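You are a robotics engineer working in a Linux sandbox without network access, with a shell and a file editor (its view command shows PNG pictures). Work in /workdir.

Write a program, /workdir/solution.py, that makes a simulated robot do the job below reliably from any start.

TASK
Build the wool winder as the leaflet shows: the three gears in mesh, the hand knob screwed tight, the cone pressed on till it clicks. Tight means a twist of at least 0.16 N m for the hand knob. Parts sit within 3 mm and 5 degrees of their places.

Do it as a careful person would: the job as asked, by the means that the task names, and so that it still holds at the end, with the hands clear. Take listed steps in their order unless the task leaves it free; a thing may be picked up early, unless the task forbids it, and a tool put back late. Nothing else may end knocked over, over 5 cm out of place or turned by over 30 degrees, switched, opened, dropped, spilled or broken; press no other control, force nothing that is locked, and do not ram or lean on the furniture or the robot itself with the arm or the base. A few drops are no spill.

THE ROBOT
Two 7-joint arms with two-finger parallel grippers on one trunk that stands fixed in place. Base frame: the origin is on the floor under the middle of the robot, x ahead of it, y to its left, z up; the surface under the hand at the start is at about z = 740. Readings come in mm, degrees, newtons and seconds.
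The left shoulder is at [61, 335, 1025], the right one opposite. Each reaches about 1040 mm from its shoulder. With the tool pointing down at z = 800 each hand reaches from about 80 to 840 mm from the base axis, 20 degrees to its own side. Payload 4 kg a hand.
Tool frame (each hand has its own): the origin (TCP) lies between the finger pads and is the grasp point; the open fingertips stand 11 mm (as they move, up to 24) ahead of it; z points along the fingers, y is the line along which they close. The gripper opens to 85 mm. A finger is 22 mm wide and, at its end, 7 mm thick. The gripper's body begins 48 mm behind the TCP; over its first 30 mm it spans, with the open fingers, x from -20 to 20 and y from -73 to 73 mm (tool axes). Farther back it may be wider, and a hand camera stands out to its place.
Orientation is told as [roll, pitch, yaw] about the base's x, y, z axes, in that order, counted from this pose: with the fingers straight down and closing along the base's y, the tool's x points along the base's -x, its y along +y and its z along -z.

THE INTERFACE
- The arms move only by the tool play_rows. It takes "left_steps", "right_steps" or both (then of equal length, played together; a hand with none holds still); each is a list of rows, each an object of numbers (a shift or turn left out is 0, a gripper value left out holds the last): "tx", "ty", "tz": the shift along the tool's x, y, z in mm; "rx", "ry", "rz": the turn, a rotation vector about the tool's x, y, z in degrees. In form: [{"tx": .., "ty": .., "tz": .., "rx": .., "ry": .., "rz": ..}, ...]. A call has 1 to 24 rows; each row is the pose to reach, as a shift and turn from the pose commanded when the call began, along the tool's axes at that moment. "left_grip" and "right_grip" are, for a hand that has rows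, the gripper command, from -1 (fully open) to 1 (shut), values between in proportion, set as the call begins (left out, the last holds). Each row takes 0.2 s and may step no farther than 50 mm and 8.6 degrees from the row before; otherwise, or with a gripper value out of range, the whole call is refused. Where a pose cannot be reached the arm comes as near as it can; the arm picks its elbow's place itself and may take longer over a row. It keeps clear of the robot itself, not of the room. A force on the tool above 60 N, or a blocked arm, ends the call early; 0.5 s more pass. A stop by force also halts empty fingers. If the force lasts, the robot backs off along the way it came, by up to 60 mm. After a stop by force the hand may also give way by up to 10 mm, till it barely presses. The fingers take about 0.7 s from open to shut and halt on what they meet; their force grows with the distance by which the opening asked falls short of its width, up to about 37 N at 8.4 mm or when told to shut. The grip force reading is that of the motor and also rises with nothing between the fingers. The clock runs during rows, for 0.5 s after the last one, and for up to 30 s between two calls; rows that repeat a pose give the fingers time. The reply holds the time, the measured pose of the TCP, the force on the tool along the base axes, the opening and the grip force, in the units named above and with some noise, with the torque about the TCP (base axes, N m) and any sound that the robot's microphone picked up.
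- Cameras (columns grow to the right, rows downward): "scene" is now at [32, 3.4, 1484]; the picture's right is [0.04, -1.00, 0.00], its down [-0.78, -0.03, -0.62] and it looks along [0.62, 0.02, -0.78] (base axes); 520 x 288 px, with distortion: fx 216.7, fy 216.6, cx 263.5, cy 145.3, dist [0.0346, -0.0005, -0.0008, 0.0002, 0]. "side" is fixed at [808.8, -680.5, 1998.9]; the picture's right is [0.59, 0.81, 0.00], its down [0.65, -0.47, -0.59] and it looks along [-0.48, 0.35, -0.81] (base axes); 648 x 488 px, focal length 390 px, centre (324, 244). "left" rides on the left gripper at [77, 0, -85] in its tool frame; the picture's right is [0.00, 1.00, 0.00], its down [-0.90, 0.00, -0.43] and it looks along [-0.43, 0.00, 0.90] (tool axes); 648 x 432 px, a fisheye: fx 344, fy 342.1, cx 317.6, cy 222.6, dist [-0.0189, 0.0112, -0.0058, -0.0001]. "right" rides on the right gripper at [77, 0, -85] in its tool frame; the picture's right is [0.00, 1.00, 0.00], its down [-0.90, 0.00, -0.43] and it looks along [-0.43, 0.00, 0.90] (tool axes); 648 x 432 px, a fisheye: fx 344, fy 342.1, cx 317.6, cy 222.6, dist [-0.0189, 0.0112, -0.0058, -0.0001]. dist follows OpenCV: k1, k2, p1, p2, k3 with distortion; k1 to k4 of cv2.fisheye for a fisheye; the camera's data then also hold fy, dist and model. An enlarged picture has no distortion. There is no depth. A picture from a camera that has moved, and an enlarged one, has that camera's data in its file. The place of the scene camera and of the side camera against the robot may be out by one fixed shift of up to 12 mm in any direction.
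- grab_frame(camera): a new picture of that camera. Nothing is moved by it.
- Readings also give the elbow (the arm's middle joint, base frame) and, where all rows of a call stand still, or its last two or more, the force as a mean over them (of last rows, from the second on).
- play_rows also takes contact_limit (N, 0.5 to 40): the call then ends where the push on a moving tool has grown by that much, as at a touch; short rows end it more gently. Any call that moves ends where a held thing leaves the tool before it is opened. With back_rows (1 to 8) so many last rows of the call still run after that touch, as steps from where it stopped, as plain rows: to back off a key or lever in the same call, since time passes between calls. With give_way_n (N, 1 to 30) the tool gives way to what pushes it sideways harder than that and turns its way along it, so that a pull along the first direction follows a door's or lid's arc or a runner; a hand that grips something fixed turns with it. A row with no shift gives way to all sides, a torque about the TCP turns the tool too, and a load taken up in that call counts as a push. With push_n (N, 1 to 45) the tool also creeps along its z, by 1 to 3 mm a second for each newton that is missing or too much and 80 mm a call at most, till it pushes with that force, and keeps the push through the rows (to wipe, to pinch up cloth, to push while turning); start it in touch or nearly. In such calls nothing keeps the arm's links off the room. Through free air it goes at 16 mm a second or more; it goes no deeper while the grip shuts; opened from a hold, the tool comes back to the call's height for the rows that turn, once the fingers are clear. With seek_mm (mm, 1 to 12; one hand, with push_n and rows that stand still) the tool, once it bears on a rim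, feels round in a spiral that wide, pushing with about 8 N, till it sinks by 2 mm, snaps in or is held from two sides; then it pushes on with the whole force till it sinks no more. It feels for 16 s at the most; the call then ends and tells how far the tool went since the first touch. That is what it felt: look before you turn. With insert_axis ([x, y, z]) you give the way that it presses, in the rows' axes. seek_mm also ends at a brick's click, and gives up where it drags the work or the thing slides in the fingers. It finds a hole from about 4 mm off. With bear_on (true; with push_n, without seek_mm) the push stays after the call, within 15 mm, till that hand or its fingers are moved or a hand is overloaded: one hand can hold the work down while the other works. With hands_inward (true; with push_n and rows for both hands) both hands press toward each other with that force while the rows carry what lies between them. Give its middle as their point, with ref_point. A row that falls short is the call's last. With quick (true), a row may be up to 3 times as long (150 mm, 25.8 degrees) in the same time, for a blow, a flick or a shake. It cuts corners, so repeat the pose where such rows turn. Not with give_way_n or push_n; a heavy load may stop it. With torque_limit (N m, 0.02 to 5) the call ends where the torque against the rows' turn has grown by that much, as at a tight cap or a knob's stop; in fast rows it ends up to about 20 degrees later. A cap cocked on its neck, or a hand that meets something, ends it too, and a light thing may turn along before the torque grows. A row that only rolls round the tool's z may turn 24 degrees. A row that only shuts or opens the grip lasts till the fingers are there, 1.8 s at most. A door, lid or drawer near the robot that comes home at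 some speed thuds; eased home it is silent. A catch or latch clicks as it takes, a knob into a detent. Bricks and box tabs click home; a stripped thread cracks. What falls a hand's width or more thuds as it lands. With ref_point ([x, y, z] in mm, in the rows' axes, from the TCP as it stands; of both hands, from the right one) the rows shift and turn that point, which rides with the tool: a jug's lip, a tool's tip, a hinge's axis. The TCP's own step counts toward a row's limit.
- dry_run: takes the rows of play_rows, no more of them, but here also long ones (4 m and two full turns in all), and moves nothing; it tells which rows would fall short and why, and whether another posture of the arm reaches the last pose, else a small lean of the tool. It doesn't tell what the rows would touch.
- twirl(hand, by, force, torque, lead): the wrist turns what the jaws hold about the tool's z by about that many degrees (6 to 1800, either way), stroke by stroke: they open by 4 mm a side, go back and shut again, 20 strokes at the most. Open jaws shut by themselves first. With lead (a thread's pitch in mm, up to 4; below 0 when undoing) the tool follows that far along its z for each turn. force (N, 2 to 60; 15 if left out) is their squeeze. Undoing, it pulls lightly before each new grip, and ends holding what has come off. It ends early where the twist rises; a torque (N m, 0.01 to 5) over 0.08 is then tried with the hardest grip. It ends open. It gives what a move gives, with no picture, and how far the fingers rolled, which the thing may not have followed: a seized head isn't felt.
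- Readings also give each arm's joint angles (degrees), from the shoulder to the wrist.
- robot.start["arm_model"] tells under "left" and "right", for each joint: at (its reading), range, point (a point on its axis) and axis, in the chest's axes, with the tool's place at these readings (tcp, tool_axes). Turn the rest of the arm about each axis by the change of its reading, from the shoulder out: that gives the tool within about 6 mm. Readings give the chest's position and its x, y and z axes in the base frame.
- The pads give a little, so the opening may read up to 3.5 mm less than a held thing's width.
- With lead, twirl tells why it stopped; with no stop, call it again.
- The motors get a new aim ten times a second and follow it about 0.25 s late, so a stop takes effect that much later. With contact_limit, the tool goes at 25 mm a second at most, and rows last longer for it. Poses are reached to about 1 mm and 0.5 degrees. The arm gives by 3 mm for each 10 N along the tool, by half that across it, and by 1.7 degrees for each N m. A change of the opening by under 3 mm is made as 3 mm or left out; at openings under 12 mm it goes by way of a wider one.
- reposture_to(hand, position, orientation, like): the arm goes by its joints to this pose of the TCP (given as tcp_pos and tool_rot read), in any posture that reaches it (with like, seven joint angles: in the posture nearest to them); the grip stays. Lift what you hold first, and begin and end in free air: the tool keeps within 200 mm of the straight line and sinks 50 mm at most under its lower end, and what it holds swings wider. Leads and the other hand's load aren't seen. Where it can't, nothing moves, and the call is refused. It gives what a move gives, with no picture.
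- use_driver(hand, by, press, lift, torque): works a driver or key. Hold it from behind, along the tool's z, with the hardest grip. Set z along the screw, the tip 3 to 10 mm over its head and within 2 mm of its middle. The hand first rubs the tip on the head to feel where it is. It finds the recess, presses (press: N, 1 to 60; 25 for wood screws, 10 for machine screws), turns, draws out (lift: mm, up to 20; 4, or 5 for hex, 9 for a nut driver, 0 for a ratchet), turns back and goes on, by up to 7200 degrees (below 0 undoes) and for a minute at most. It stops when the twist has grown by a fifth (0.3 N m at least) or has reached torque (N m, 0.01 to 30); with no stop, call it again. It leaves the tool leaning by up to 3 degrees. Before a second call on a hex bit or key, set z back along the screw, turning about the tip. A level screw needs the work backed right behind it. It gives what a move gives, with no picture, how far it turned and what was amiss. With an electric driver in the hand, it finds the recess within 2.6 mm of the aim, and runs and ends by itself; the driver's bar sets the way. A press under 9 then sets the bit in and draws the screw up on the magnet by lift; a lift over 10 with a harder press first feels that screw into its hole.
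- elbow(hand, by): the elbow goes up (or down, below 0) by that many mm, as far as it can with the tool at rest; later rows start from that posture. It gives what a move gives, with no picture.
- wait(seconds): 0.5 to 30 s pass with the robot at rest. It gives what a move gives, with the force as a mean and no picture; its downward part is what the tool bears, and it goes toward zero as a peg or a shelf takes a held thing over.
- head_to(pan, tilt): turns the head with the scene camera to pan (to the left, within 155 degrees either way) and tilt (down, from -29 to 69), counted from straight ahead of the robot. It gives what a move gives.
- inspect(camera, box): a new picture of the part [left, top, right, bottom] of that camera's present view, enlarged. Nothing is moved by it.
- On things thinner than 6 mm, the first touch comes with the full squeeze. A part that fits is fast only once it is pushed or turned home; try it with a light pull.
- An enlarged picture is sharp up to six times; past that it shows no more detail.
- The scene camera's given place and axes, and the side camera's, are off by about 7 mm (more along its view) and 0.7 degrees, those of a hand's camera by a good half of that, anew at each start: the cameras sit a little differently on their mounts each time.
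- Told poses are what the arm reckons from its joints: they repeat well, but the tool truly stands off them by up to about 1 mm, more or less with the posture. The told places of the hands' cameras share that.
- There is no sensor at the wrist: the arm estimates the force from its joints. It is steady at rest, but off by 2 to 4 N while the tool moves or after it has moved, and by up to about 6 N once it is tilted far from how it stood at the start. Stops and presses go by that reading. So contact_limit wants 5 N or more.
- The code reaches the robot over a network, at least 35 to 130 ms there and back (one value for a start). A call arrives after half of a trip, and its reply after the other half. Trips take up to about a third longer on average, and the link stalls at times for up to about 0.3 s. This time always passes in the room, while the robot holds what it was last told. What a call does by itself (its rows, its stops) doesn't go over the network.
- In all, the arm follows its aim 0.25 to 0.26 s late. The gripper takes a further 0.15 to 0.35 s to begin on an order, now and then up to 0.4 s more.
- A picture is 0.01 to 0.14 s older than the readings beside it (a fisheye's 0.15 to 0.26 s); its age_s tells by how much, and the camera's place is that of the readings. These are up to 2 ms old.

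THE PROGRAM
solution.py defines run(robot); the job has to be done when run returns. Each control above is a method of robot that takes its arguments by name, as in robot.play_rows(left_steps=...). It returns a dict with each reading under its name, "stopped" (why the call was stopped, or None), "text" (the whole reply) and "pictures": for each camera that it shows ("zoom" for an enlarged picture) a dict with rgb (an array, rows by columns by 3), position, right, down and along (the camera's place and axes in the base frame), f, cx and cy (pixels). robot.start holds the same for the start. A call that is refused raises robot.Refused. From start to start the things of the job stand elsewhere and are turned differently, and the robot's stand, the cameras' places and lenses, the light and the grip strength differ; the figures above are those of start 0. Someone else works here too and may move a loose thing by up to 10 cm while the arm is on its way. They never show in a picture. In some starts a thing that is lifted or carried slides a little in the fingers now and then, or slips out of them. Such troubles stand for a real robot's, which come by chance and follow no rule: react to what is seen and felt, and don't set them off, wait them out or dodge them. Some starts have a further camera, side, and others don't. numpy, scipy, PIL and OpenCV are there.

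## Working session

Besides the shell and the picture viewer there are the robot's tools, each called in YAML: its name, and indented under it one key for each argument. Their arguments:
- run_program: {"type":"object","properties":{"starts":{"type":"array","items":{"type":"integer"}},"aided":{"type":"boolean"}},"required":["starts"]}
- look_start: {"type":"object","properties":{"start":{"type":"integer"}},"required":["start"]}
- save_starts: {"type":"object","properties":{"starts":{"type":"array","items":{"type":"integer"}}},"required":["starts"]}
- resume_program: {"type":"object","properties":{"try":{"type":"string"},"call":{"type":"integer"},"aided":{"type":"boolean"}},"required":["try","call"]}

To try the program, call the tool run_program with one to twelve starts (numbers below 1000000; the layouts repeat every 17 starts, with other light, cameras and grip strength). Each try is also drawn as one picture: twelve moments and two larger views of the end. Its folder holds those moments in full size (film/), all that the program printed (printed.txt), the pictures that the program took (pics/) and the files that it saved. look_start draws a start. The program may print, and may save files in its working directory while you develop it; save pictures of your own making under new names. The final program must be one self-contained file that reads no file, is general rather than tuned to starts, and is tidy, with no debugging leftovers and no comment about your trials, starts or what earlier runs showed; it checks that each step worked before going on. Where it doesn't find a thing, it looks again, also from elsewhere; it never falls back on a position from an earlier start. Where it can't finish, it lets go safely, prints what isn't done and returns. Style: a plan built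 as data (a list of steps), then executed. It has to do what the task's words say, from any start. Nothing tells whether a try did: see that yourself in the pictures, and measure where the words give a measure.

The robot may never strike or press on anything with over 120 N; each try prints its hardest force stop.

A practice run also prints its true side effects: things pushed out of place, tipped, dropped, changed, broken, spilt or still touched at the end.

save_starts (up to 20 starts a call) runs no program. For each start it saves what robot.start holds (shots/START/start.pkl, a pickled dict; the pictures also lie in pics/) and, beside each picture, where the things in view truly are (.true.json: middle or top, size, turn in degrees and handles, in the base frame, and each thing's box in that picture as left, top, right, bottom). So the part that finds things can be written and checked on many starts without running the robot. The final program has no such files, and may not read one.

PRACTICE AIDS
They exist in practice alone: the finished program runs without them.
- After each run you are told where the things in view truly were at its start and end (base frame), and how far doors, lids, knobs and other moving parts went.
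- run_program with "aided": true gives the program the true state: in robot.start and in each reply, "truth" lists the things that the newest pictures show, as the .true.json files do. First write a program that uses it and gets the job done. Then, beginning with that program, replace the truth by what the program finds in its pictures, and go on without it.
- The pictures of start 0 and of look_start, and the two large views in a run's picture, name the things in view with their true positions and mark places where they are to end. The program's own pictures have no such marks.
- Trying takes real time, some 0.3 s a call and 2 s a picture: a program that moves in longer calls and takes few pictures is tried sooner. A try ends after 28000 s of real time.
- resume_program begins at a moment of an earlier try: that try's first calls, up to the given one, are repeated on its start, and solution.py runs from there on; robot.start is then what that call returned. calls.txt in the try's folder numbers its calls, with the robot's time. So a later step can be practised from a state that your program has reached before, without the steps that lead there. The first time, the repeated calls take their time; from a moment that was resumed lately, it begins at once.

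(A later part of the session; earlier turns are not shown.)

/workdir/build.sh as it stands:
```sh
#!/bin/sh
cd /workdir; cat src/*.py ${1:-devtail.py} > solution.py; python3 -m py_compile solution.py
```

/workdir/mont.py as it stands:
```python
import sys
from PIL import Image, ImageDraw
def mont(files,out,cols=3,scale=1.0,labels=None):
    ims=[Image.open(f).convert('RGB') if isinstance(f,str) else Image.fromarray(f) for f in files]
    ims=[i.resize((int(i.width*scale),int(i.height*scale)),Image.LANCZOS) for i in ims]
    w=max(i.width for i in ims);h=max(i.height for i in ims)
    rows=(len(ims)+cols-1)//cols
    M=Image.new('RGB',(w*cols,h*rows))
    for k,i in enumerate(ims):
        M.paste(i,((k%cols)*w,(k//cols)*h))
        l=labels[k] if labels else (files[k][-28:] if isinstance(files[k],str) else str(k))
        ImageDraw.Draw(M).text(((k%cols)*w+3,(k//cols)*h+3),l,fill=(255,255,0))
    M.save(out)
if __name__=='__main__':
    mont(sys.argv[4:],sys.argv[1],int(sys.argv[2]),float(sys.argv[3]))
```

```bash
cd /workdir; cat src/85_build.py devtail.py; cat dev.py mock.py
```

```text
# ---------------------------------------------------------------- building

@dataclass(frozen=True)
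class Step:
    """One picture of the leaflet: a part, how it is made fast, and the gear that it meshes with."""
    part: str
    fixing: str
    meshes: str = ""


PLAN = [
    Step("crank gear", "slide"),
    Step("idler gear", "slide", meshes="crank gear"),
    Step("spindle gear", "slide", meshes="idler gear"),
    Step("thrust ring", "slide"),
    Step("hand knob", "screw"),
    Step("platter", "slide"),
    Step("winding cone", "click"),
    Step("yarn guide", "slide"),
]
THREAD, TIGHT = 1.25, 0.32


class Planner:
    """Chooses how to take a part, and where to bring it."""

    def __init__(self, bench, finder):
        self.bench, self.finder = bench, finder

    def seatings(self, step):
        """The poses in which a part may go on, each with a cost; gears' teeth fall between their mates'."""
        bench, count = self.bench, SHAPES[step.part].teeth
        if step.meshes:
            mate = (bench.places["base"].inverse() * bench.places[step.meshes]).yaw * SHAPES[step.meshes].teeth / 360
            yaws = 180 + (np.arange(count) - mate + 0.5) * 360 / count
        else:
            yaws = np.arange(0, 360, 15.0)
        if step.part == "crank gear":
            return [(1.5 * (yaw != 0) + abs(yaw) / 40, bench.seat_of(step.part, yaw)) for yaw in wrap(yaws) if abs(yaw) <= 105]
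        return [(0.0, bench.seat_of(step.part, yaw)) for yaw in yaws]

    def ways_on(self, step, hand, held, width):
        """The ways in which a part that is held so goes to its place."""
        if step.fixing == "screw" and (lean_of(held) > 5 or np.hypot(*held(UP * 8)[:2]) > 2.5):
            return []
        part = PARTS[step.part]
        return releases(self.bench, hand, step.part, held, width, self.seatings(step), part.entry - part.seat + 35)

    def rests(self, name, origin, axes, shared):
        """Poses on free, level places near a point, each with a cost; shared places are in reach of both hands."""
        bench, shape = self.bench, SHAPES[name]
        relief, seat = bench.relief(name), bench.seat_of(name).p
        reach = np.hypot(*((shape.cloud - shape.middle) @ axes.T)[:, :2].T).max()
        places = grid(220, 420, TABLE, 20) + (560, 0, 0)
        places = places[self.finder.survey.on_table(places, reach + 45)]
        floors = relief.under(places, reach + 24)
        level = np.all([relief.under(places + (reach + 6) * heading(a), 2) > floors - 1 for a in range(0, 360, 45)], 0)
        found = []
        for place, floor in zip(places[level & (floors < TABLE + BOARD + 1)], floors[level & (floors < TABLE + BOARD + 1)]):
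            strains = [min(other.strain(Pose(place + UP * 40, attitude(yaw))) for yaw in (0, 90, 180, 270)) for other in bench.hands]
            crowded = relief.under(place, reach + 60) > floor + 12
            detour = np.linalg.norm((place - origin)[:2]) / 200 + np.linalg.norm(place - seat) / 600
            found.append((detour + min(strains) + 0.5 * crowded + 2 * (shared and max(strains) > 0.8), place, floor))
        kept = []
        for cost, place, floor in sorted(found, key=lambda f: f[0]):
            if len(kept) < 8 and all(np.linalg.norm(place - other) > 55 for _, other, _ in kept):
                kept.append((cost, place, floor))
        return [(cost, resting(shape, turn(UP * yaw) @ axes, place, floor)) for cost, place, floor in kept for yaw in range(0, 360, 30)]

    def ways_down(self, name, hand, held, width, rests):
        return releases(self.bench, hand, name, held, width + 12, rests, 60)

    def resting_axes(self, name):
        """A part is set down upright unless it would hardly stand."""
        return turn((0, PARTS[name].leans[0][0], 0)) if name == "yarn guide" else np.eye(3)

    def best_grasp(self, step, pose, ways):
        best, known = (math.inf, None), {}
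        for grasp in grasps(self.bench, step.part, pose):
            if grasp.cost > best[0]:
                break
            key = (grasp.hand.side, grasp.kind, round(grasp.part.yaw) if step.part == "crank gear" else 0)
            if key not in known:
                known[key] = ways(grasp)
            if known[key] and grasp.cost + known[key][0][0] < best[0]:
                best = (grasp.cost + known[key][0][0], grasp)
        return best[1]

    def direct_grasp(self, step, pose):
        """The best grasp with which a part goes from a pose straight to its place, or None."""
        return self.best_grasp(step, pose, lambda g: self.ways_on(step, g.hand, g.part, g.width))

    def any_grasp(self, step):
        """A direct grasp, or else one with which the part can be brought to a better place."""
        name, pose = step.part, self.bench.places[step.part]
        grasp = self.direct_grasp(step, pose)
        if grasp is None:
            rests = self.rests(name, pose.p, self.resting_axes(name), shared=True)
            grasp = self.best_grasp(step, pose, lambda g: self.ways_down(name, g.hand, g.part, g.width, rests))
        if grasp is None:
            grasp = self.best_grasp(step, pose, lambda g: meetings(self.bench, g.hand, name, g.part, g.width))
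        if grasp is None:
            self.bench.lose(name)
            raise Trouble("no way to take it was found")
        return grasp

    def places_down(self, hand, axes, shared):
        """Poses in which the held part can be set down, the handiest first."""
        rests = self.rests(hand.holds, hand.carried.p, axes, shared)
        ways = self.ways_down(hand.holds, hand, hand.grasp, hand.width, rests)
        return [pose for _, pose, _ in sorted(ways, key=lambda way: way[0] + 2 * effort(hand, way[2]))]

    def better_place(self, step, hand):
        """A pose in which to set the held part down, from which it goes straight to its place; or None."""
        for shared in (False, True):
            tried = []
            for pose in self.places_down(hand, self.resting_axes(step.part), shared):
                if len(tried) < 10 and all(np.linalg.norm(pose(UP * 30) - other) > 14 for other in tried):
                    tried.append(pose(UP * 30))
                    if self.direct_grasp(step, pose):
                        return pose
        return None

    def any_place(self, hand):
        """A pose in which to set the held part down, upright if that can be done."""
        for axes in (self.resting_axes(hand.holds), hand.carried.R, DOWNWARD @ hand.grasp.R):
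            for pose in self.places_down(hand, axes, shared=False):
                return pose
        raise Trouble("no free place for it was found")

    def beside(self, hand, tool, mouth):
        """A pose near the tool's from which the camera sees past the held part to where it goes on."""
        relief, found = self.bench.relief(), []
        ring = mouth + np.array([16 * heading(a) - UP * z for a in range(0, 360, 30) for z in (0, 15)])
        for direction in range(0, 360, 45):
            for distance in (SHAPES[hand.holds].radius + 14, SHAPES[hand.holds].radius + 36):
                pose = tool.shifted(heading(direction) * distance + UP * 22)
                pose = pose.shifted(UP * max(0, -relief.room_on_the_way(hand, pose)))
                view = hand.camera_at(pose)
                view.blockers = hand.blockers(pose)
                slant = angle_between(view.camera.p - mouth, UP)
                cost = 4 * (1 - view.shows(ring, 50).mean()) + abs(slant - 15) / 40 + np.linalg.norm(pose.p - tool.p) / 100
                found.append((cost + 10 * (hand.strain(pose, 0.4) >= 1), pose))
        return min(found, key=lambda f: f[0])[1]


class Builder:
    """Carries out the steps."""

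    ROUNDS = 18

    def __init__(self, robot):
        self.bench = Bench(robot)
        self.finder = Finder(self.bench)
        self.handler = Handler(self.bench, self.finder)
        self.planner = Planner(self.bench, self.finder)
        self.fast = set()

    def persist(self, what, move):
        """Repeats a move, putting things right after any trouble, till it reports that all is done."""
        for _ in range(self.ROUNDS):
            try:
                if move():
                    return
            except Trouble as trouble:
                print(f"{what}: {trouble}")
                self.recover()
        raise Trouble(f"gave up on the {what}")

    def recover(self):
        """Notes what has left the fingers, and draws the hands up out of the way."""
        for hand in self.bench.hands:
            if hand.holds and hand.empty:
                self.bench.last_seen[hand.holds] = hand.carried.p
                hand.holds = None
            if hand.pose.p[2] < ABOVE_PARTS + 30:
                hand.aim = hand.pose
                hand.rise(45)

    def advance(self, step):
        """Does the next thing that a step needs; tells whether it is complete."""
        bench, name = self.bench, step.part
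        hand = bench.hand_with(name)
        if hand:
            self.bring_on(step, hand)
            return False
        if name not in bench.places:
            self.finder.find(name)
        height = bench.height_on_post(name)
        if height is not None and height < 1.8 and (step.fixing == "slide" or name in self.fast):
            bench.accept(name)
            return True
        grasp = self.planner.any_grasp(step)
        log("grasp", name, grasp.hand.side, grasp.kind, angles_of(grasp.tool.R), grasp.opening, grasp.cost, height)
        self.handler.grip(name, grasp)
        if height is None:
            grasp.hand.rise(32, pace=8)
            self.handler.check_hold(grasp.hand)
        else:
            self.make_fast(step, grasp.hand)
        return False

    def bring_on(self, step, hand):
        """Takes the held part to its post, or else to where it can be taken in a better way."""
        planner, firm = self.planner, hand.sure and not hand.loose
        if ways := firm and planner.ways_on(step, hand, hand.grasp, hand.width):
            self.bring_over(step, hand, min(ways, key=lambda way: way[0] + effort(hand, way[2]))[1])
            self.make_fast(step, hand)
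        elif place := hand.sure and planner.better_place(step, hand):
            self.handler.put_down(hand, place)
        elif ways := firm and meetings(self.bench, hand, step.part, hand.grasp, hand.width):
            self.handler.pass_over(hand, *ways[0][1:])
        else:
            self.handler.put_down(hand, planner.any_place(hand))

    def bring_over(self, step, hand, seating):
        """Brings the held part to just over its post, after a fresh look at both."""
        bench, part = self.bench, PARTS[step.part]
        rise = UP * (part.entry - part.seat)
        bench.travel(hand, self.planner.beside(hand, seating.shifted(rise) * hand.grasp.inverse(), seating.p + rise))
        if not self.finder.confirm_base(hand, seating.p + rise, step.meshes):
            self.finder.find_base(hand)
            raise Trouble("the base was not where it had been")
        self.handler.check_hold(hand)
        for attempt in range(3):
            seating = min((pose for _, pose in self.planner.seatings(step)),
                          key=lambda pose: np.linalg.norm(turn_of(pose.R @ hand.carried.R.T)))
            if not SHAPES[step.part].teeth:
                seating = Pose(seating.p, swing(hand.carried.axis, UP) @ hand.carried.R)
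            if not hand.sure or hand.carried.tilt > 6:
                raise Trouble("it has shifted in the fingers")
            over = seating.shifted(rise + UP * 8) * hand.grasp.inverse()
            if attempt == 0:
                hand.glide(over.shifted(UP * (hand.aim.p[2] - over.p[2])), pace=20, rest=0)
            hand.glide(over, pace=10)
            if self.handler.check_hold(hand) < 0.9:
                break

    def make_fast(self, step, hand):
        """Seats the part that is over or on its post, lets go, and looks at how it sits."""
        getattr(self, step.fixing)(step, hand)
        self.handler.let_go(hand)
        self.finder.check_post(step.part, hand)

    def height(self, hand):
        """How far the held part's foot is above its seat."""
        return hand.carried.p[2] - self.bench.seat_of(hand.holds).p[2]

    def lower(self, hand, height, pace=2.5):
        """Lowers the held part till it bears on something, or to a little under a height."""
        stopped = hand.rise(height - 3.5 - self.height(hand), pace, contact_limit=7)
        log("lower", self.height(hand), hand.force, hand.gap, stopped and stopped[:60])
        if hand.empty:
            raise Trouble("it has slipped out of the fingers")
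        if self.height(hand) < height - 3:
            raise Trouble("it met no seat")

    def feel_in(self, hand):
        """Feels round for the post with the part that has caught on it."""
        hand.play([hand.aim] * 2, push_n=9, seek_mm=4, insert_axis=hand.down)
        log("seek", self.height(hand), hand.force, hand.gap)

    def slide(self, step, hand, near=1.8):
        rest, pitch = PARTS[step.part].rest, 360 / max(SHAPES[step.part].teeth, 1)
        twists, searches = [k * pitch / 6 for k in (1, -2, 3, -4, 5, -3)], 2
        while True:
            self.lower(hand, rest)
            if self.height(hand) < rest + near:
                return
            if step.meshes and self.height(hand) < 14 and twists:
                lifted = hand.aim.shifted(UP * 3.5)
                hand.play([lifted] * 2)
                hand.line(lifted.turned(turn(UP * twists.pop(0)), hand.carried.p))
            elif searches:
                searches -= 1
                self.feel_in(hand)
            else:
                raise Trouble("it does not go on")

    def screw(self, step, hand):
        name = step.part
        if self.height(hand) > PARTS[name].rest + 1.8:
            self.slide(step, hand)
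        for _ in range(5):
            told = hand.twirl(by=900, force=22, torque=TIGHT, lead=THREAD)
            log("twirl", told, self.height(hand), hand.gap, self.bench.link.reading.get("fingers rolled"))
            if "twist" in told and self.height(hand) < 3:
                self.fast.add(name)
            if told:
                return

    def click(self, step, hand):
        sounds = self.bench.link.sounds
        sounds.clear()
        self.slide(step, hand, near=4.0)
        for force in (12, 18, 24, 30, 35, 40, 45, 50, 54):
            if any("snap" in sound or "click" in sound for sound in sounds):
                break
            if force <= 45:
                hand.play([hand.aim] * 8, push_n=force, insert_axis=hand.down)
            else:
                hand.rise(-1.4, rest=5)
            log("push", force, self.height(hand), hand.carried.p, hand.force, hand.gap)
        if any("snap" in sound or "click" in sound for sound in sounds):
            self.fast.add(step.part)
        hand.rise(max(0.2 * hand.force[2], 1.0), pace=3)
        log("eased", self.height(hand), hand.force)

    def clear(self):
        """Sets down whatever is still held, and takes both hands away from the work."""
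        for hand in self.bench.hands:
            if hand.holds:
                self.handler.put_down(hand, self.planner.any_place(hand))
        for hand in self.bench.hands:
            self.bench.stand_aside(hand)
        return True


def run(robot):
    builder = Builder(robot)
    try:
        builder.persist("survey", builder.finder.find_everything)
        for step in PLAN:
            builder.persist(step.part, lambda: builder.advance(step))
            print(f"{step.part}: in place")
    except Trouble as trouble:
        print(f"Stopped, {trouble}. Not done:", ", ".join(step.part for step in PLAN if step.part not in builder.bench.built))
    try:
        builder.persist("way out", builder.clear)
    except Trouble as trouble:
        print(f"The hands are not clear, {trouble}.")

import pickle, traceback, os, time, sys, builtins
_f=open('log.txt','w')
def print(*a,flush=True): builtins.print(*a,file=_f,flush=True)
from PIL import Image
np.set_printoptions(precision=2, suppress=True, linewidth=200)
_V={}; _p=[0]; _n=[0]; _T={}; _calls=[0]; _t=[0.0]; _last=[None]
NAME={'winder base':'base','large crank gear':'crank gear','winder parts board':'parts board','wool winder leaflet':'leaflet'}
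def log(*a, view=None):
    _n[0]+=1; extra=''
    if view is not None and view[0] is not None:
        v,shape,pose=view
        nm=next((k for k,s in SHAPES.items() if s is shape),'base')
        if nm in _T and a[0]!='held':
            c=pose(shape.middle) if nm!='base' else pose(UP*39)
            extra=' |err %s tilt %s'%(np.round(c-_T[nm]['centre'],0),_T[nm]['tilt'])
        im=(255*(v.rgb/255.)**.7).astype(np.uint8).copy()
        P=pose(shape.edges(pose.local(v.camera.p),1.5)[0]); P=P[v.shows(P)]
        for u,w in v.project(P): cv2.circle(im,(int(u*16),int(w*16)),10,(255,0,255),-1,cv2.LINE_AA,4)
        _V[_n[0]]=dict(call=v.picture.get('_call'),pic={k:x for k,x in v.picture.items() if k!='rgb'},told=(v.told.p,v.told.R),mount=(v.mount.p.copy(),v.mount.R.copy()) if v.mount else None,
             name=nm,pose=(pose.p,pose.R),truth=_T.get(nm),what=a[0],args=[x for x in a if isinstance(x,(str,float,np.ndarray))],
             blockers=[(next((k for k,s in SHAPES.items() if s is b),None) or 2*b.solids[0].least[1],p.p,p.R) for b,p in v.blockers])
        Image.fromarray(im).save('o%03d_%s.jpg'%(_n[0],str(a[0]).replace(' ','_')),quality=80)
    print('#%d c%d t%.0f'%(_n[0],_calls[0],_t[0]), *[round(float(x),2) if isinstance(x,(float,np.floating)) else x for x in a], extra, flush=True)
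class _Spy:
    def __init__(s,r): s._r=r; s.start=r.start; s.Refused=r.Refused
    def __getattr__(s,k):
        f=getattr(s._r,k)
        def g(**kw):
            _calls[0]+=1
            r=f(**kw); _t[0]=r.get('t',_t[0])
            for cam,p in (r.get('pictures') or {}).items(): p['_call']=_p[0]; _p[0]+=1
            for t in r.get('truth') or []: _T[NAME.get(t['name'],t['name'])]=t
            odd=[l[:170] for l in r.get('text','').split('\n') if any(w in l.lower() for w in ('sound','heard','click','thud','crack','left the','slid','reach'))]
            if odd: print('   !',k,odd,flush=True)
            return r
        return g
_run=run
def run(robot):
    t0=time.process_time()
    try: _run(_Spy(robot))
    except Exception: print(traceback.format_exc())
    try:
        spy=_Spy(robot); spy.grab_frame(camera='scene'); b=_T['base']; B=Pose(np.r_[b['centre'][:2],TABLE],turn(UP*b['yaw']))
        e={n:np.linalg.norm(B((p.post,0,p.seat+SHAPES[n].height/2))-_T[n]['centre']) for n,p in PARTS.items()}
        builtins.print('VERDICT',[(n,round(x)) for n,x in e.items() if x>2.9] or 'ok'); print('VERDICT',{n:round(x,1) for n,x in e.items()})
    except Exception as e: pass
    L=[l[:110] for l in open('log.txt').read().splitlines() if l[0:1] not in '# ' and not l.endswith('in place') and 'VERDICT' not in l]
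    builtins.print('\n'.join(L if len(L)<8 else L[:4]+['...']+L[-3:]))
    pickle.dump(_V,open('views.pkl','wb'))
    print('CPU %.0f s, calls %d, t %.0f'%(time.process_time()-t0,_calls[0],_t[0]))
import glob, pickle, json, time
exec(''.join(open(f).read() for f in sorted(glob.glob('/workdir/src/*.py'))))
VERB=[True]
def log(*a,view=None):
    if VERB[0]: print(*[round(float(x),2) if isinstance(x,(float,np.floating)) else x for x in a])
from PIL import Image
from mont import mont
np.set_printoptions(precision=2,suppress=True,linewidth=150)
NAME={'winder base':'base','large crank gear':'crank gear'}
def overlay(view,items,k=1,gam=0.7,spacing=1.0):
    im=(255*(view.rgb/255.)**gam).astype(np.uint8)
    im=cv2.resize(im,None,fx=k,fy=k,interpolation=cv2.INTER_CUBIC)
    for shape,pose in items:
        P,_=shape.edges(pose.local(view.camera.p),spacing)
        P=pose(P); P=P[view.shows(P)]
        for u,v in view.project(P): cv2.circle(im,(int(round(((u+.5)*k-.5)*16)),int(round(((v+.5)*k-.5)*16))),12,(255,0,255),-1,cv2.LINE_AA,4)
    return im
def fit_profile(shape,pose,views,blurs=(1.0,0.7,0.5,0.3,0.3,0.2,0.15,0.15),sig=1.0,fix_pose=(3,3,.01,.001,.001,1),free_at=False):
    """dev only: frees the lathe profiles and tooth sizes"""
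    for blur in blurs:
        sol=shape.solids; idx=[];n=6+3*len(views)
        for s in sol:
            idx.append(n); n+= (2*len(s.profile)+2) if isinstance(s,Lathe) else (2*len(s.flank)+2 if isinstance(s,Teeth) else 3)
        spread=np.full(n,sig*.5); spread[:6]=fix_pose; spread[6:6+3*len(views)]=0.25
        H=np.diag(spread**-2.);g=np.zeros(n)
        drift=getattr(fit_profile,'drift',None)
        if drift is None or len(drift)!=len(views) or blur==blurs[0]: drift=np.zeros((len(views),3))
        g[6:6+3*len(views)]=-drift.ravel()/.25**2
        for k,v in enumerate(views):
            ps=pose.shifted(drift[k]); t=Trace(v,shape,ps,max(3*blur,1))
            if not t.usable: continue
            W,G,gap,w=t.pull(ps,blur); Gl=G@pose.R
            J=np.zeros((len(gap),n)); J[:,:3]=G; J[:,6+3*k:9+3*k]=G; J[:,3:6]=np.cross(W-pose.p,G)*math.radians(1)
            for i,p in enumerate(t.points):
                for s,o in zip(sol,idx):
                    if isinstance(s,Lathe):
                        q=p-s.at; r=math.hypot(*q[:2]); u=np.r_[q[:2]/r,0]; x=np.array([r,q[2]])
                        A,B=s.profile[:-1],s.profile[1:]; d=B-A; f=np.clip(((x-A)*d).sum(1)/(d*d).sum(1),0,1); e=np.linalg.norm(A+f[:,None]*d-x,axis=1); j=e.argmin()
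                        if e[j]<1e-4:
                            for jj,ww in ((j,1-f[j]),(j+1,f[j])):
                                J[i,o+2*jj]+=ww*Gl[i]@u; J[i,o+2*jj+1]+=ww*Gl[i,2]
                            if free_at or s.at.any(): J[i,o+2*len(s.profile)]=Gl[i,0]
                            break
                    elif isinstance(s,Teeth):
                        r=math.hypot(*p[:2])
                        if r>s.root-.3 and s.low-1e-6<=p[2]<=s.high+1e-6:
                            u=np.r_[p[:2]/r,0]; a=wrap(math.atan2(p[1],p[0]),2*np.pi/s.count); tt=np.cross(UP,u)*np.sign(a)
                            for jj in range(len(s.flank)):
                                ww=np.interp(r,s.flank[:,0],np.eye(len(s.flank))[jj])
                                J[i,o+2*jj]=ww*Gl[i]@u; J[i,o+2*jj+1]=ww*Gl[i]@tt
                            if p[2]>s.high-1e-6: J[i,o+2*len(s.flank)]=Gl[i,2]
                            break
                    else:
                        ex=abs(abs(p[0])-s.half[0])<1e-6; ey=abs(abs(p[1])-s.half[1])<1e-6
                        if ex or ey:
                            J[i,o+(0 if ex else 1)]=Gl[i,0 if ex else 1]*np.sign(p[0 if ex else 1]); J[i,o+2]=Gl[i,2]*(p[2]>1); break
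            H+=J.T@(J*w[:,None])*4; g+=J.T@(gap*w)*4
        d=np.linalg.solve(H,g); pose=pose.turned(turn(d[3:6])).shifted(d[:3]); fit_profile.drift=drift+d[6:6+3*len(views)].reshape(-1,3)
        new=[]
        for s,o in zip(sol,idx):
            if isinstance(s,Lathe):
                m=len(s.profile); pr=s.profile+d[o:o+2*m].reshape(-1,2); pr[s.profile[:,0]==0,0]=0
                new.append(Lathe(pr,(s.at[0]+d[o+2*m],0)))
            elif isinstance(s,Teeth):
                m=len(s.flank); new.append(Teeth(s.count,s.flank+d[o:o+2*m].reshape(-1,2),s.low,s.high+d[o+2*m]))
            else: new.append(Slab(*(2*(s.half+d[o:o+2])),s.high+d[o+2]))
        shape=Shape(*new)
    for s in shape.solids:
        if isinstance(s,Lathe): print('  L',round(s.at[0],2),[tuple(np.round(x,1).tolist()) for x in s.profile])
        elif isinstance(s,Teeth): print('  T',s.flank.round(2).tolist(),round(s.high,2))
        else: print('  S',s.half*2,s.high)
    return shape,pose
def rims(view,pose,rmax,zmin,zmax,top=14,step=0.1):
    gx=cv2.Sobel(view.tone,cv2.CV_32F,1,0)/4; gy=cv2.Sobel(view.tone,cv2.CV_32F,0,1)/4
    rs=np.arange(2,rmax,step); zs=np.arange(zmin,zmax,step); a=np.linspace(0,2*np.pi,90,endpoint=False)
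    A=np.zeros((len(zs),len(rs)))
    u=np.c_[np.cos(a),np.sin(a),0*a]; t=np.c_[-np.sin(a),np.cos(a),0*a]
    for i,z in enumerate(zs):
        P=rs[:,None,None]*u+UP*z
        px=view.project(pose(P)); tg=unit(view.project(pose(P+.05*t))-px); px=px.astype(np.float32)
        X=cv2.remap(gx,px,None,cv2.INTER_LINEAR);Y=cv2.remap(gy,px,None,cv2.INTER_LINEAR)
        n=np.linalg.norm(X*tg[...,1:2]-Y*tg[...,0:1],axis=2); l=np.linalg.norm(X*tg[...,0:1]+Y*tg[...,1:2],axis=2)
        e=np.maximum(n-2*l,0); A[i]=(e/(e+.12)).mean(1)
    M=cv2.dilate(A,np.ones((7,7))); pk=np.argwhere((A==M)); pk=sorted(pk,key=lambda p:-A[tuple(p)])[:top]
    print('   ',' '.join('(%.1f,%.1f):%.2f'%(rs[j],zs[i],A[i,j]) for i,j in sorted(pk,key=lambda p:p[0])))
NAME['winder parts board']='parts board'; NAME['wool winder leaflet']='leaflet'
def truth(s):
    T={}
    for f in glob.glob(f'/workdir/shots/{s}/pics/*.true.json'):
        for t in json.load(open(f))['things']: T[NAME.get(t['name'],t['name'])]=t
    return T
def survey(L):
    d=pickle.load(open(glob.glob(f'/workdir/runs/01[23]_start{L+17}/survey.pkl')[0],'rb'))
    st=pickle.load(open(f'/workdir/shots/{L}/start.pkl','rb'))
    T=truth(L)
    for t in d['truth'] or []: T.setdefault(NAME.get(t['name'],t['name']),t)
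    views={k:View(d[k]) for k in ('scene','zoom0','zoom1','left','right')}
    for h in HANDS:
        views[h].blockers=[(fingers(85),Pose(*d[h+'_pose']))]
        v=View(st['pictures'][h]); R=Rotation.from_euler('xyz',st[h+'_tool_rot'],degrees=True).as_matrix()@DOWNWARD
        v.blockers=[(fingers(85),Pose(st[h+'_tcp_pos'],R))]; views['s'+h]=v
    return views,T

def rundir(r): return glob.glob('/workdir/runs/%s*'%r)[0]
def logged(r): return pickle.load(open(rundir(r)+'/views.pkl','rb'))
def pngs(r): return sorted((f for f in glob.glob(rundir(r)+'/pics/*.png') if '/000_' not in f),key=lambda f:int(f.split('/')[-1].split('_')[0]))
def replay(r,n,d=None):
    d=d or logged(r)[n]; pic=dict(d['pic']); pic['rgb']=np.array(Image.open(pngs(r)[d['call']]).convert('RGB'))
    v=View(pic,Pose(*d['mount']) if d['mount'] else None); v.told=Pose(*d['told']); v.remount()
    v.blockers=[(SHAPES[b] if isinstance(b,str) else fingers(round(b)),Pose(p,R)) for b,p,R in d['blockers']]
    return v,d['name'],Pose(*d['pose']),d
def picview(r,n,mount=None,cam='zoom'):
    pic=json.load(open('%s/pics/%03d_%s.json'%(rundir(r),n,cam))); pic['rgb']=np.array(Image.open('%s/pics/%03d_%s.png'%(rundir(r),n,cam)).convert('RGB'))
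    return View(pic,mount)
def show(ims,cols=2,f='/workdir/v/a.png',k=1.0):
    ims=[cv2.resize(i,None,fx=k,fy=k,interpolation=cv2.INTER_AREA) if k!=1 else i for i in ims]
    h=max(i.shape[0] for i in ims); w=max(i.shape[1] for i in ims); out=np.zeros((h*((len(ims)+cols-1)//cols),w*cols,3),np.uint8)
    for j,i in enumerate(ims): out[j//cols*h:j//cols*h+i.shape[0],j%cols*w:j%cols*w+i.shape[1]]=i
    Image.fromarray(out).save(f)
from dev import *
class R:
    Refused=Exception
    def __init__(s,L): s.start=pickle.load(open(f'shots/{L}/start.pkl','rb'))
def mock(L):
    b=Builder(R(L)); views,T=survey(L)
    for n in ('base','gear board','parts board','leaflet'):
        if n in T: b.bench.places[n]=Pose(np.r_[T[n]['centre'][:2],TABLE],turn(UP*T[n]['yaw']))
    if 'leaflet' not in T: b.bench.places['leaflet']=Survey(list(views.values())).sweep('leaflet')[0]
    b.finder.survey=b.finder.survey_of(list(views.values()))
    return b,T
```

```bash
cd /workdir; ./build.sh
```

```text
(no output)
```

run_program:
  starts: [0,1,3,4,7,10,12,13,14,15,16,8]
  aided: true

```text
start 0: the program ran to its end; ended at 994 s after 403 calls; force stops 0; side effects: none; picture: runs/016_start0/film.png
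truly, at the start (base frame, mm): winder base middle [567.0, -51.0, 779.0], turned 41.0 degrees; large crank gear middle [701.0, 245.0, 769.0], turned 144.0 degrees; idler gear middle [555.0, 306.0, 759.0], turned 108.0 degrees; spindle gear middle [586.0, 195.0, 778.0], turned 18.0 degrees; thrust ring middle [655.0, -406.0, 757.0], turned -84.0 degrees; platter middle [650.0, -288.0, 758.0], turned 22.0 degrees; yarn guide middle [725.0, -404.0, 790.0], turned -84.0 degrees; hand knob middle [475.0, -365.0, 748.0], turned 139.0 degrees; winding cone middle [510.0, -284.0, 760.0], turned 85.0 degrees; winder parts board middle [649.0, -351.0, 752.0], turned -84.0 degrees; gear board middle [640.0, 205.0, 744.0], turned -90.0 degrees
truly, at the end (base frame, mm): winder base middle [567.0, -51.0, 779.0], turned 41.0 degrees; large crank gear middle [516.0, -96.0, 777.0], turned 40.0 degrees; idler gear middle [573.0, -47.0, 768.0], turned 59.0 degrees; spindle gear middle [600.0, -23.0, 786.0], turned 34.0 degrees; thrust ring middle [516.0, -96.0, 800.0], turned -45.0 degrees; platter middle [600.0, -23.0, 795.0], turned 47.0 degrees; yarn guide middle [651.0, 21.0, 797.0], turned -6.0 degrees; hand knob middle [516.0, -96.0, 812.0], turned 165.0 degrees; winding cone middle [600.0, -23.0, 850.0], turned 128.0 degrees
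VERDICT ok
yarn guide: it does not go on
yarn guide: it is no longer where it was
yarn guide: it is no longer where it was
yarn guide: it is no longer where it was
...
yarn guide: it is no longer where it was
yarn guide: it is no longer where it was
Stopped, gave up on the yarn guide. Not done: yarn guide

start 1: the program ran to its end; ended at 1450 s after 479 calls; force stops 0; side effects: none; picture: runs/016_start1/film.png
truly, at the start (base frame, mm): winder base middle [562.0, -38.0, 779.0], turned 146.0 degrees; large crank gear middle [689.0, 298.0, 769.0], turned -106.0 degrees; idler gear middle [481.0, 358.0, 759.0], turned 82.0 degrees; spindle gear middle [544.0, 116.0, 770.0], turned 80.0 degrees; thrust ring middle [592.0, -341.0, 757.0], turned -89.0 degrees; platter middle [645.0, -245.0, 758.0], turned -89.0 degrees; yarn guide middle [664.0, -316.0, 789.0], turned -55.0 degrees; hand knob middle [429.0, -291.0, 748.0], turned 137.0 degrees; winding cone middle [536.0, -272.0, 764.0], turned -150.0 degrees; gear board middle [595.0, 262.0, 744.0], turned -87.0 degrees; winder parts board middle [591.0, -286.0, 752.0], turned -89.0 degrees; wool winder leaflet middle [857.0, -5.0, 873.0], turned -93.0 degrees
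truly, at the end (base frame, mm): winder base middle [562.0, -38.0, 779.0], turned 146.0 degrees; large crank gear middle [619.0, -76.0, 777.0], turned 146.0 degrees; idler gear middle [557.0, -34.0, 768.0], turned 56.0 degrees; spindle gear middle [527.0, -14.0, 786.0], turned 74.0 degrees; thrust ring middle [618.0, -77.0, 800.0], turned -56.0 degrees; platter middle [527.0, -14.0, 795.0], turned -60.0 degrees; yarn guide middle [471.0, 24.0, 797.0], turned 176.0 degrees; hand knob middle [618.0, -76.0, 812.0], turned 133.0 degrees; winding cone middle [527.0, -14.0, 850.0], turned -105.0 degrees
VERDICT ok
spindle gear: it has slipped out of the fingers
winding cone: the right hand was stopped on its way: stopped in row 12 (right hand): the held thing left the t
yarn guide: it does not go on
yarn guide: it does not go on
...
yarn guide: it does not go on
yarn guide: it does not go on
Stopped, gave up on the yarn guide. Not done: yarn guide

start 3: the program ran to its end; ended at 1505 s after 489 calls; force stops 0; side effects: none; picture: runs/016_start3/film.png
truly, at the start (base frame, mm): winder base middle [592.0, -68.0, 779.0], turned 155.0 degrees; large crank gear middle [721.0, 293.0, 769.0], turned 164.0 degrees; idler gear middle [533.0, 259.0, 760.0], turned -98.0 degrees; spindle gear middle [584.0, 136.0, 778.0], turned -137.0 degrees; thrust ring middle [640.0, -380.0, 757.0], turned -90.0 degrees; platter middle [672.0, -268.0, 758.0], turned 94.0 degrees; yarn guide middle [600.0, -461.0, 749.0], turned -19.0 degrees; hand knob middle [465.0, -372.0, 748.0], turned 68.0 degrees; winding cone middle [555.0, -283.0, 764.0], turned 82.0 degrees; winder parts board middle [640.0, -325.0, 752.0], turned -90.0 degrees; gear board middle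 [643.0, 227.0, 744.0], turned -84.0 degrees
truly, at the end (base frame, mm): winder base middle [592.0, -68.0, 779.0], turned 155.0 degrees; large crank gear middle [653.0, -97.0, 777.0], turned 154.0 degrees; idler gear middle [585.0, -65.0, 768.0], turned -88.0 degrees; spindle gear middle [553.0, -50.0, 786.0], turned -135.0 degrees; platter middle [553.0, -50.0, 795.0], turned 116.0 degrees; yarn guide middle [492.0, -22.0, 797.0], turned -126.0 degrees; hand knob middle [653.0, -97.0, 812.0], turned 58.0 degrees; winding cone middle [553.0, -50.0, 850.0], turned -45.0 degrees
VERDICT ok
idler gear: the left hand was stopped on its way: stopped in row 5 (left hand): the held thing left the tool; 
idler gear: it is no longer where it was
yarn guide: it does not go on
yarn guide: it does not go on
yarn guide: it does not go on
yarn guide: it does not go on
Stopped, gave up on the yarn guide. Not done: yarn guide

start 4: the program ran to its end; ended at 1327 s after 615 calls; force stops 0; side effects: none; picture: runs/016_start4/film.png
truly, at the start (base frame, mm): winder base middle [580.0, -84.0, 779.0], turned 2.0 degrees; large crank gear middle [732.0, 287.0, 769.0], turned -80.0 degrees; idler gear middle [546.0, 299.0, 760.0], turned 52.0 degrees; spindle gear middle [594.0, 41.0, 753.0], turned -171.0 degrees; thrust ring middle [640.0, -380.0, 757.0], turned -90.0 degrees; platter middle [695.0, -285.0, 758.0], turned -90.0 degrees; yarn guide middle [651.0, -418.0, 789.0], turned 1.0 degrees; hand knob middle [501.0, -339.0, 748.0], turned 34.0 degrees; winding cone middle [552.0, -268.0, 764.0], turned 157.0 degrees; winder parts board middle [640.0, -325.0, 752.0], turned -90.0 degrees; gear board middle [640.0, 203.0, 744.0], turned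 -92.0 degrees
truly, at the end (base frame, mm): winder base middle [576.0, -87.0, 779.0], turned 3.0 degrees; large crank gear middle [509.0, -91.0, 777.0], turned 3.0 degrees; idler gear middle [584.0, -87.0, 768.0], turned 68.0 degrees; spindle gear middle [620.0, -85.0, 786.0], turned -140.0 degrees; thrust ring middle [508.0, -90.0, 800.0], turned -37.0 degrees; platter middle [620.0, -85.0, 795.0], turned -73.0 degrees; yarn guide middle [707.0, -143.0, 759.0], turned -12.0 degrees; hand knob middle [508.0, -91.0, 812.0], turned 52.0 degrees; winding cone middle [620.0, -85.0, 850.0], turned -84.0 degrees
VERDICT [('yarn guide', 75)]
idler gear: the left hand was stopped on its way: stopped in row 11 (left hand): the held thing left the tool;
thrust ring: it lies otherwise than was thought
thrust ring: it is no longer where it was
hand knob: it met no seat
...
yarn guide: it met no seat
yarn guide: it is no longer where it was
Stopped, gave up on the yarn guide. Not done: yarn guide

start 7: the program ran to its end; ended at 955 s after 425 calls; force stops 0; side effects: none; picture: runs/016_start7/film.png
truly, at the start (base frame, mm): winder base middle [536.0, -8.0, 779.0], turned 177.0 degrees; large crank gear middle [666.0, 360.0, 769.0], turned 18.0 degrees; idler gear middle [515.0, 407.0, 759.0], turned 56.0 degrees; spindle gear middle [538.0, 235.0, 778.0], turned 3.0 degrees; thrust ring middle [590.0, -280.0, 757.0], turned -90.0 degrees; platter middle [607.0, -157.0, 758.0], turned -19.0 degrees; yarn guide middle [705.0, -314.0, 755.0], turned 23.0 degrees; hand knob middle [426.0, -259.0, 748.0], turned -124.0 degrees; winding cone middle [425.0, -148.0, 756.0], turned -67.0 degrees; gear board middle [603.0, 320.0, 744.0], turned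 -80.0 degrees; winder parts board middle [590.0, -225.0, 752.0], turned -90.0 degrees; wool winder leaflet middle [869.0, 125.0, 873.0], turned -90.0 degrees
truly, at the end (base frame, mm): winder base middle [536.0, -8.0, 779.0], turned 176.0 degrees; large crank gear middle [604.0, -12.0, 777.0], turned 177.0 degrees; idler gear middle [529.0, -8.0, 768.0], turned -17.0 degrees; spindle gear middle [493.0, -5.0, 786.0], turned -3.0 degrees; platter middle [493.0, -5.0, 795.0], turned 8.0 degrees; yarn guide middle [584.0, -402.0, 750.0], turned -142.0 degrees; hand knob middle [604.0, -12.0, 812.0], turned -142.0 degrees; winding cone middle [493.0, -5.0, 850.0], turned -48.0 degrees
VERDICT [('yarn guide', 434)]
yarn guide: it is no longer where it was
yarn guide: the right hand does not get to [420. -63. 863.]
yarn guide: the right hand does not get to [420. -63. 863.]
yarn guide: the right hand does not get to [420. -63. 863.]
...
yarn guide: the right hand does not get to [420. -63. 863.]
yarn guide: the right hand does not get to [420. -63. 863.]
Stopped, gave up on the yarn guide. Not done: yarn guide

start 10: the program ran to its end; ended at 2472 s after 1099 calls; force stops 0; side effects: none; picture: runs/016_start10/film.png
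truly, at the start (base frame, mm): winder base middle [672.0, -59.0, 779.0], turned 107.0 degrees; large crank gear middle [588.0, -273.0, 769.0], turned 92.0 degrees; idler gear middle [730.0, -350.0, 760.0], turned 90.0 degrees; spindle gear middle [730.0, -260.0, 778.0], turned 90.0 degrees; thrust ring middle [666.0, 291.0, 757.0], turned 87.0 degrees; platter middle [594.0, 168.0, 758.0], turned 131.0 degrees; yarn guide middle [758.0, 323.0, 789.0], turned -84.0 degrees; hand knob middle [814.0, 270.0, 748.0], turned 76.0 degrees; winding cone middle [738.0, 211.0, 764.0], turned -62.0 degrees; wool winder leaflet middle [396.0, -88.0, 873.0], turned 93.0 degrees; winder parts board middle [663.0, 236.0, 752.0], turned 87.0 degrees; gear board middle [660.0, -305.0, 744.0], turned 90.0 degrees
truly, at the end (base frame, mm): winder base middle [672.0, -59.0, 779.0], turned 107.0 degrees; large crank gear middle [693.0, -124.0, 777.0], turned 97.0 degrees; idler gear middle [670.0, -53.0, 768.0], turned 120.0 degrees; spindle gear middle [659.0, -18.0, 786.0], turned 109.0 degrees; thrust ring middle [692.0, -124.0, 800.0], turned 108.0 degrees; platter middle [594.0, 168.0, 758.0], turned 131.0 degrees; yarn guide middle [757.0, 324.0, 789.0], turned -84.0 degrees; hand knob middle [692.0, -124.0, 812.0], turned -41.0 degrees; winding cone middle [737.0, 211.0, 764.0], turned -48.0 degrees
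VERDICT [('platter', 200), ('winding cone', 256), ('yarn guide', 301)]
hand knob: it lies otherwise than was thought
hand knob: it is no longer where it was
hand knob: it is no longer where it was
hand knob: the hand knob was not found
...
hand knob: it is no longer where it was
hand knob: the hand knob was not found
Stopped, gave up on the hand knob. Not done: hand knob, platter, winding cone, yarn guide

start 12: the program ran to its end; ended at 312 s after 162 calls; force stops 0; side effects: none; picture: runs/016_start12/film.png
truly, at the start (base frame, mm): winder base middle [542.0, -18.0, 779.0], turned 59.0 degrees; large crank gear middle [608.0, 324.0, 769.0], turned -32.0 degrees; idler gear middle [488.0, 308.0, 760.0], turned -96.0 degrees; spindle gear middle [613.0, 111.0, 759.0], turned -168.0 degrees; thrust ring middle [593.0, -332.0, 757.0], turned -94.0 degrees; platter middle [655.0, -241.0, 758.0], turned -94.0 degrees; yarn guide middle [637.0, -349.0, 789.0], turned -130.0 degrees; hand knob middle [461.0, -350.0, 748.0], turned -41.0 degrees; winding cone middle [433.0, -295.0, 756.0], turned 45.0 degrees; winder parts board middle [597.0, -277.0, 752.0], turned -94.0 degrees; gear board middle [582.0, 250.0, 744.0], turned -86.0 degrees; wool winder leaflet middle [825.0, 81.0, 873.0], turned -90.0 degrees
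truly, at the end (base frame, mm): winder base middle [542.0, -18.0, 779.0], turned 59.0 degrees; large crank gear middle [507.0, -76.0, 777.0], turned 59.0 degrees; idler gear middle [546.0, -12.0, 768.0], turned -108.0 degrees; spindle gear middle [613.0, 111.0, 759.0], turned -168.0 degrees; thrust ring middle [593.0, -332.0, 757.0], turned -94.0 degrees; platter middle [655.0, -241.0, 758.0], turned -94.0 degrees; yarn guide middle [637.0, -349.0, 789.0], turned -130.0 degrees; hand knob middle [461.0, -350.0, 748.0], turned -41.0 degrees; winding cone middle [433.0, -295.0, 756.0], turned 45.0 degrees
VERDICT [('spindle gear', 107), ('thrust ring', 274), ('hand knob', 285), ('platter', 278), ('winding cone', 353), ('yarn guide', 427)]
spindle gear: no way to take it was found
spindle gear: no way to take it was found
spindle gear: no way to take it was found
spindle gear: no way to take it was found
...
spindle gear: no way to take it was found
spindle gear: no way to take it was found
Stopped, gave up on the spindle gear. Not done: spindle gear, thrust ring, hand knob, platter, winding cone, y

start 13: the program ran to its end; ended at 1633 s after 684 calls; force stops 0; side effects: none; picture: runs/016_start13/film.png
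truly, at the start (base frame, mm): winder base middle [569.0, -167.0, 779.0], turned -18.0 degrees; large crank gear middle [677.0, 222.0, 769.0], turned -169.0 degrees; idler gear middle [557.0, 242.0, 760.0], turned -63.0 degrees; spindle gear middle [619.0, 84.0, 778.0], turned 39.0 degrees; thrust ring middle [638.0, -435.0, 757.0], turned -95.0 degrees; platter middle [700.0, -345.0, 758.0], turned -95.0 degrees; yarn guide middle [707.0, -446.0, 790.0], turned -95.0 degrees; hand knob middle [545.0, -382.0, 756.0], turned -166.0 degrees; winding cone middle [586.0, -330.0, 793.0], turned -95.0 degrees; gear board middle [621.0, 165.0, 744.0], turned -90.0 degrees; winder parts board middle [642.0, -380.0, 752.0], turned -95.0 degrees
truly, at the end (base frame, mm): winder base middle [570.0, -167.0, 779.0], turned -18.0 degrees; large crank gear middle [505.0, -146.0, 777.0], turned -40.0 degrees; idler gear middle [576.0, -169.0, 768.0], turned -130.0 degrees; spindle gear middle [610.0, -181.0, 786.0], turned 11.0 degrees; thrust ring middle [505.0, -146.0, 800.0], turned -54.0 degrees; platter middle [610.0, -181.0, 795.0], turned -72.0 degrees; yarn guide middle [669.0, -200.0, 780.0], turned -176.0 degrees; hand knob middle [505.0, -146.0, 812.0], turned -138.0 degrees; winding cone middle [610.0, -181.0, 850.0], turned -89.0 degrees
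VERDICT [('yarn guide', 18)]
hand knob: it is no longer where it was
hand knob: it is no longer where it was
hand knob: it is no longer where it was
hand knob: it is no longer where it was
...
yarn guide: the yarn guide was not found
yarn guide: the yarn guide was not found
Stopped, gave up on the yarn guide. Not done: yarn guide

start 14: the program ran to its end; ended at 891 s after 438 calls; force stops 0; side effects: none; picture: runs/016_start14/film.png
truly, at the start (base frame, mm): winder base middle [535.0, -64.0, 779.0], turned -162.0 degrees; large crank gear middle [654.0, 305.0, 769.0], turned 13.0 degrees; idler gear middle [481.0, 269.0, 760.0], turned -110.0 degrees; spindle gear middle [511.0, 180.0, 778.0], turned -89.0 degrees; thrust ring middle [590.0, -380.0, 757.0], turned -90.0 degrees; platter middle [659.0, -225.0, 757.0], turned 47.0 degrees; yarn guide middle [486.0, -462.0, 750.0], turned -15.0 degrees; hand knob middle [418.0, -338.0, 748.0], turned 4.0 degrees; winding cone middle [507.0, -255.0, 764.0], turned 89.0 degrees; gear board middle [580.0, 226.0, 744.0], turned -89.0 degrees; winder parts board middle [590.0, -325.0, 752.0], turned -90.0 degrees; wool winder leaflet middle [852.0, -129.0, 873.0], turned -95.0 degrees
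truly, at the end (base frame, mm): winder base middle [535.0, -64.0, 779.0], turned -162.0 degrees; large crank gear middle [600.0, -42.0, 777.0], turned -161.0 degrees; idler gear middle [528.0, -66.0, 768.0], turned -149.0 degrees; spindle gear middle [495.0, -77.0, 786.0], turned -125.0 degrees; thrust ring middle [594.0, -380.0, 760.0], turned -75.0 degrees; platter middle [673.0, -199.0, 756.0], turned 55.0 degrees; yarn guide middle [494.0, -465.0, 750.0], turned -22.0 degrees; hand knob middle [418.0, -338.0, 748.0], turned 4.0 degrees; winding cone middle [525.0, -255.0, 764.0], turned 95.0 degrees
VERDICT [('thrust ring', 339), ('hand knob', 352), ('platter', 220), ('winding cone', 200), ('yarn guide', 375)]
thrust ring: the fingers did not shut on it as they should
thrust ring: no way to take it was found
thrust ring: no way to take it was found
thrust ring: no way to take it was found
...
thrust ring: no way to take it was found
thrust ring: no way to take it was found
Stopped, gave up on the thrust ring. Not done: thrust ring, hand knob, platter, winding cone, yarn guide

start 15: the program did not end by itself; ended at 334 s after 145 calls; force stops 0; side effects: none; picture: runs/016_start15/film.png
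truly, at the start (base frame, mm): winder base middle [523.0, 97.0, 779.0], turned 80.0 degrees; large crank gear middle [652.0, 445.0, 769.0], turned -40.0 degrees; idler gear middle [485.0, 451.0, 760.0], turned 107.0 degrees; spindle gear middle [513.0, 284.0, 778.0], turned -164.0 degrees; thrust ring middle [565.0, -242.0, 757.0], turned -83.0 degrees; platter middle [608.0, -141.0, 758.0], turned -83.0 degrees; yarn guide middle [614.0, -244.0, 789.0], turned 148.0 degrees; hand knob middle [514.0, -273.0, 756.0], turned -40.0 degrees; winding cone middle [498.0, -157.0, 764.0], turned -40.0 degrees; winder parts board middle [558.0, -187.0, 752.0], turned -83.0 degrees; gear board middle [584.0, 359.0, 744.0], turned -90.0 degrees
truly, at the end (base frame, mm): winder base middle [523.0, 97.0, 779.0], turned 80.0 degrees; large crank gear middle [511.0, 30.0, 777.0], turned 80.0 degrees; idler gear middle [485.0, 451.0, 760.0], turned 107.0 degrees; spindle gear middle [513.0, 284.0, 778.0], turned -164.0 degrees; thrust ring middle [565.0, -242.0, 757.0], turned -83.0 degrees; platter middle [608.0, -141.0, 758.0], turned -83.0 degrees; yarn guide middle [614.0, -244.0, 789.0], turned 148.0 degrees; hand knob middle [514.0, -273.0, 756.0], turned -40.0 degrees; winding cone middle [498.0, -157.0, 764.0], turned -40.0 degrees; winder parts board middle [558.0, -187.0, 752.0], turned -83.0 degrees; wool winder leaflet middle [842.0, 10.0, 873.0], turned -82.0 degrees; gear board middle [584.0, 359.0, 744.0], turned -90.0 degrees

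start 16: the program ran to its end; ended at 396 s after 221 calls; force stops 0; side effects: none; picture: runs/016_start16/film.png
truly, at the start (base frame, mm): winder base middle [734.0, 43.0, 779.0], turned -82.0 degrees; large crank gear middle [738.0, 301.0, 769.0], turned 126.0 degrees; idler gear middle [605.0, 340.0, 760.0], turned 79.0 degrees; spindle gear middle [608.0, 241.0, 778.0], turned -19.0 degrees; thrust ring middle [704.0, -290.0, 757.0], turned -86.0 degrees; platter middle [729.0, -196.0, 758.0], turned 105.0 degrees; yarn guide middle [747.0, -323.0, 789.0], turned -6.0 degrees; hand knob middle [527.0, -236.0, 748.0], turned 123.0 degrees; winding cone middle [638.0, -194.0, 793.0], turned -86.0 degrees; gear board middle [698.0, 308.0, 744.0], turned -99.0 degrees; winder parts board middle [701.0, -235.0, 752.0], turned -86.0 degrees
truly, at the end (base frame, mm): winder base middle [734.0, 43.0, 779.0], turned -82.0 degrees; large crank gear middle [725.0, 110.0, 777.0], turned -82.0 degrees; idler gear middle [735.0, 36.0, 768.0], turned -44.0 degrees; spindle gear middle [740.0, 1.0, 786.0], turned 62.0 degrees; thrust ring middle [713.0, -286.0, 757.0], turned -108.0 degrees; platter middle [736.0, -193.0, 758.0], turned 106.0 degrees; yarn guide middle [759.0, -393.0, 750.0], turned -44.0 degrees; hand knob middle [527.0, -236.0, 748.0], turned 123.0 degrees; winding cone middle [644.0, -193.0, 793.0], turned -85.0 degrees
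VERDICT [('thrust ring', 398), ('hand knob', 403), ('platter', 196), ('winding cone', 223), ('yarn guide', 330)]
thrust ring: the fingers did not shut on it as they should
thrust ring: the fingers did not shut on it as they should
thrust ring: no way to take it was found
thrust ring: no way to take it was found
...
thrust ring: it lies otherwise than was thought
thrust ring: no way to take it was found
Stopped, gave up on the thrust ring. Not done: thrust ring, hand knob, platter, winding cone, yarn guide

start 8: the program ran to its end; ended at 1477 s after 486 calls; force stops 0; side effects: none; picture: runs/016_start8/film.png
truly, at the start (base frame, mm): winder base middle [529.0, 71.0, 779.0], turned -166.0 degrees; large crank gear middle [629.0, 314.0, 769.0], turned -173.0 degrees; idler gear middle [498.0, 385.0, 760.0], turned -106.0 degrees; spindle gear middle [537.0, 261.0, 778.0], turned -78.0 degrees; thrust ring middle [588.0, -292.0, 757.0], turned -97.0 degrees; platter middle [654.0, -204.0, 758.0], turned -97.0 degrees; yarn guide middle [657.0, -305.0, 790.0], turned -97.0 degrees; hand knob middle [430.0, -234.0, 748.0], turned -108.0 degrees; winding cone middle [526.0, -200.0, 764.0], turned 141.0 degrees; winder parts board middle [595.0, -237.0, 752.0], turned -97.0 degrees; gear board middle [596.0, 319.0, 744.0], turned -78.0 degrees; wool winder leaflet middle [855.0, -61.0, 873.0], turned -94.0 degrees
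truly, at the end (base frame, mm): winder base middle [530.0, 71.0, 779.0], turned -166.0 degrees; large crank gear middle [595.0, 87.0, 777.0], turned -166.0 degrees; idler gear middle [522.0, 69.0, 768.0], turned -128.0 degrees; spindle gear middle [488.0, 61.0, 786.0], turned -94.0 degrees; thrust ring middle [595.0, 88.0, 800.0], turned -67.0 degrees; platter middle [488.0, 61.0, 795.0], turned -74.0 degrees; yarn guide middle [421.0, 181.0, 781.0], turned 40.0 degrees; hand knob middle [596.0, 87.0, 812.0], turned -76.0 degrees; winding cone middle [488.0, 61.0, 850.0], turned -32.0 degrees; gear board middle [596.0, 319.0, 744.0], turned -78.0 degrees
VERDICT [('yarn guide', 138)]
yarn guide: it does not go on
yarn guide: it does not go on
yarn guide: it does not go on
yarn guide: it does not go on
Stopped, gave up on the yarn guide. Not done: yarn guide
```

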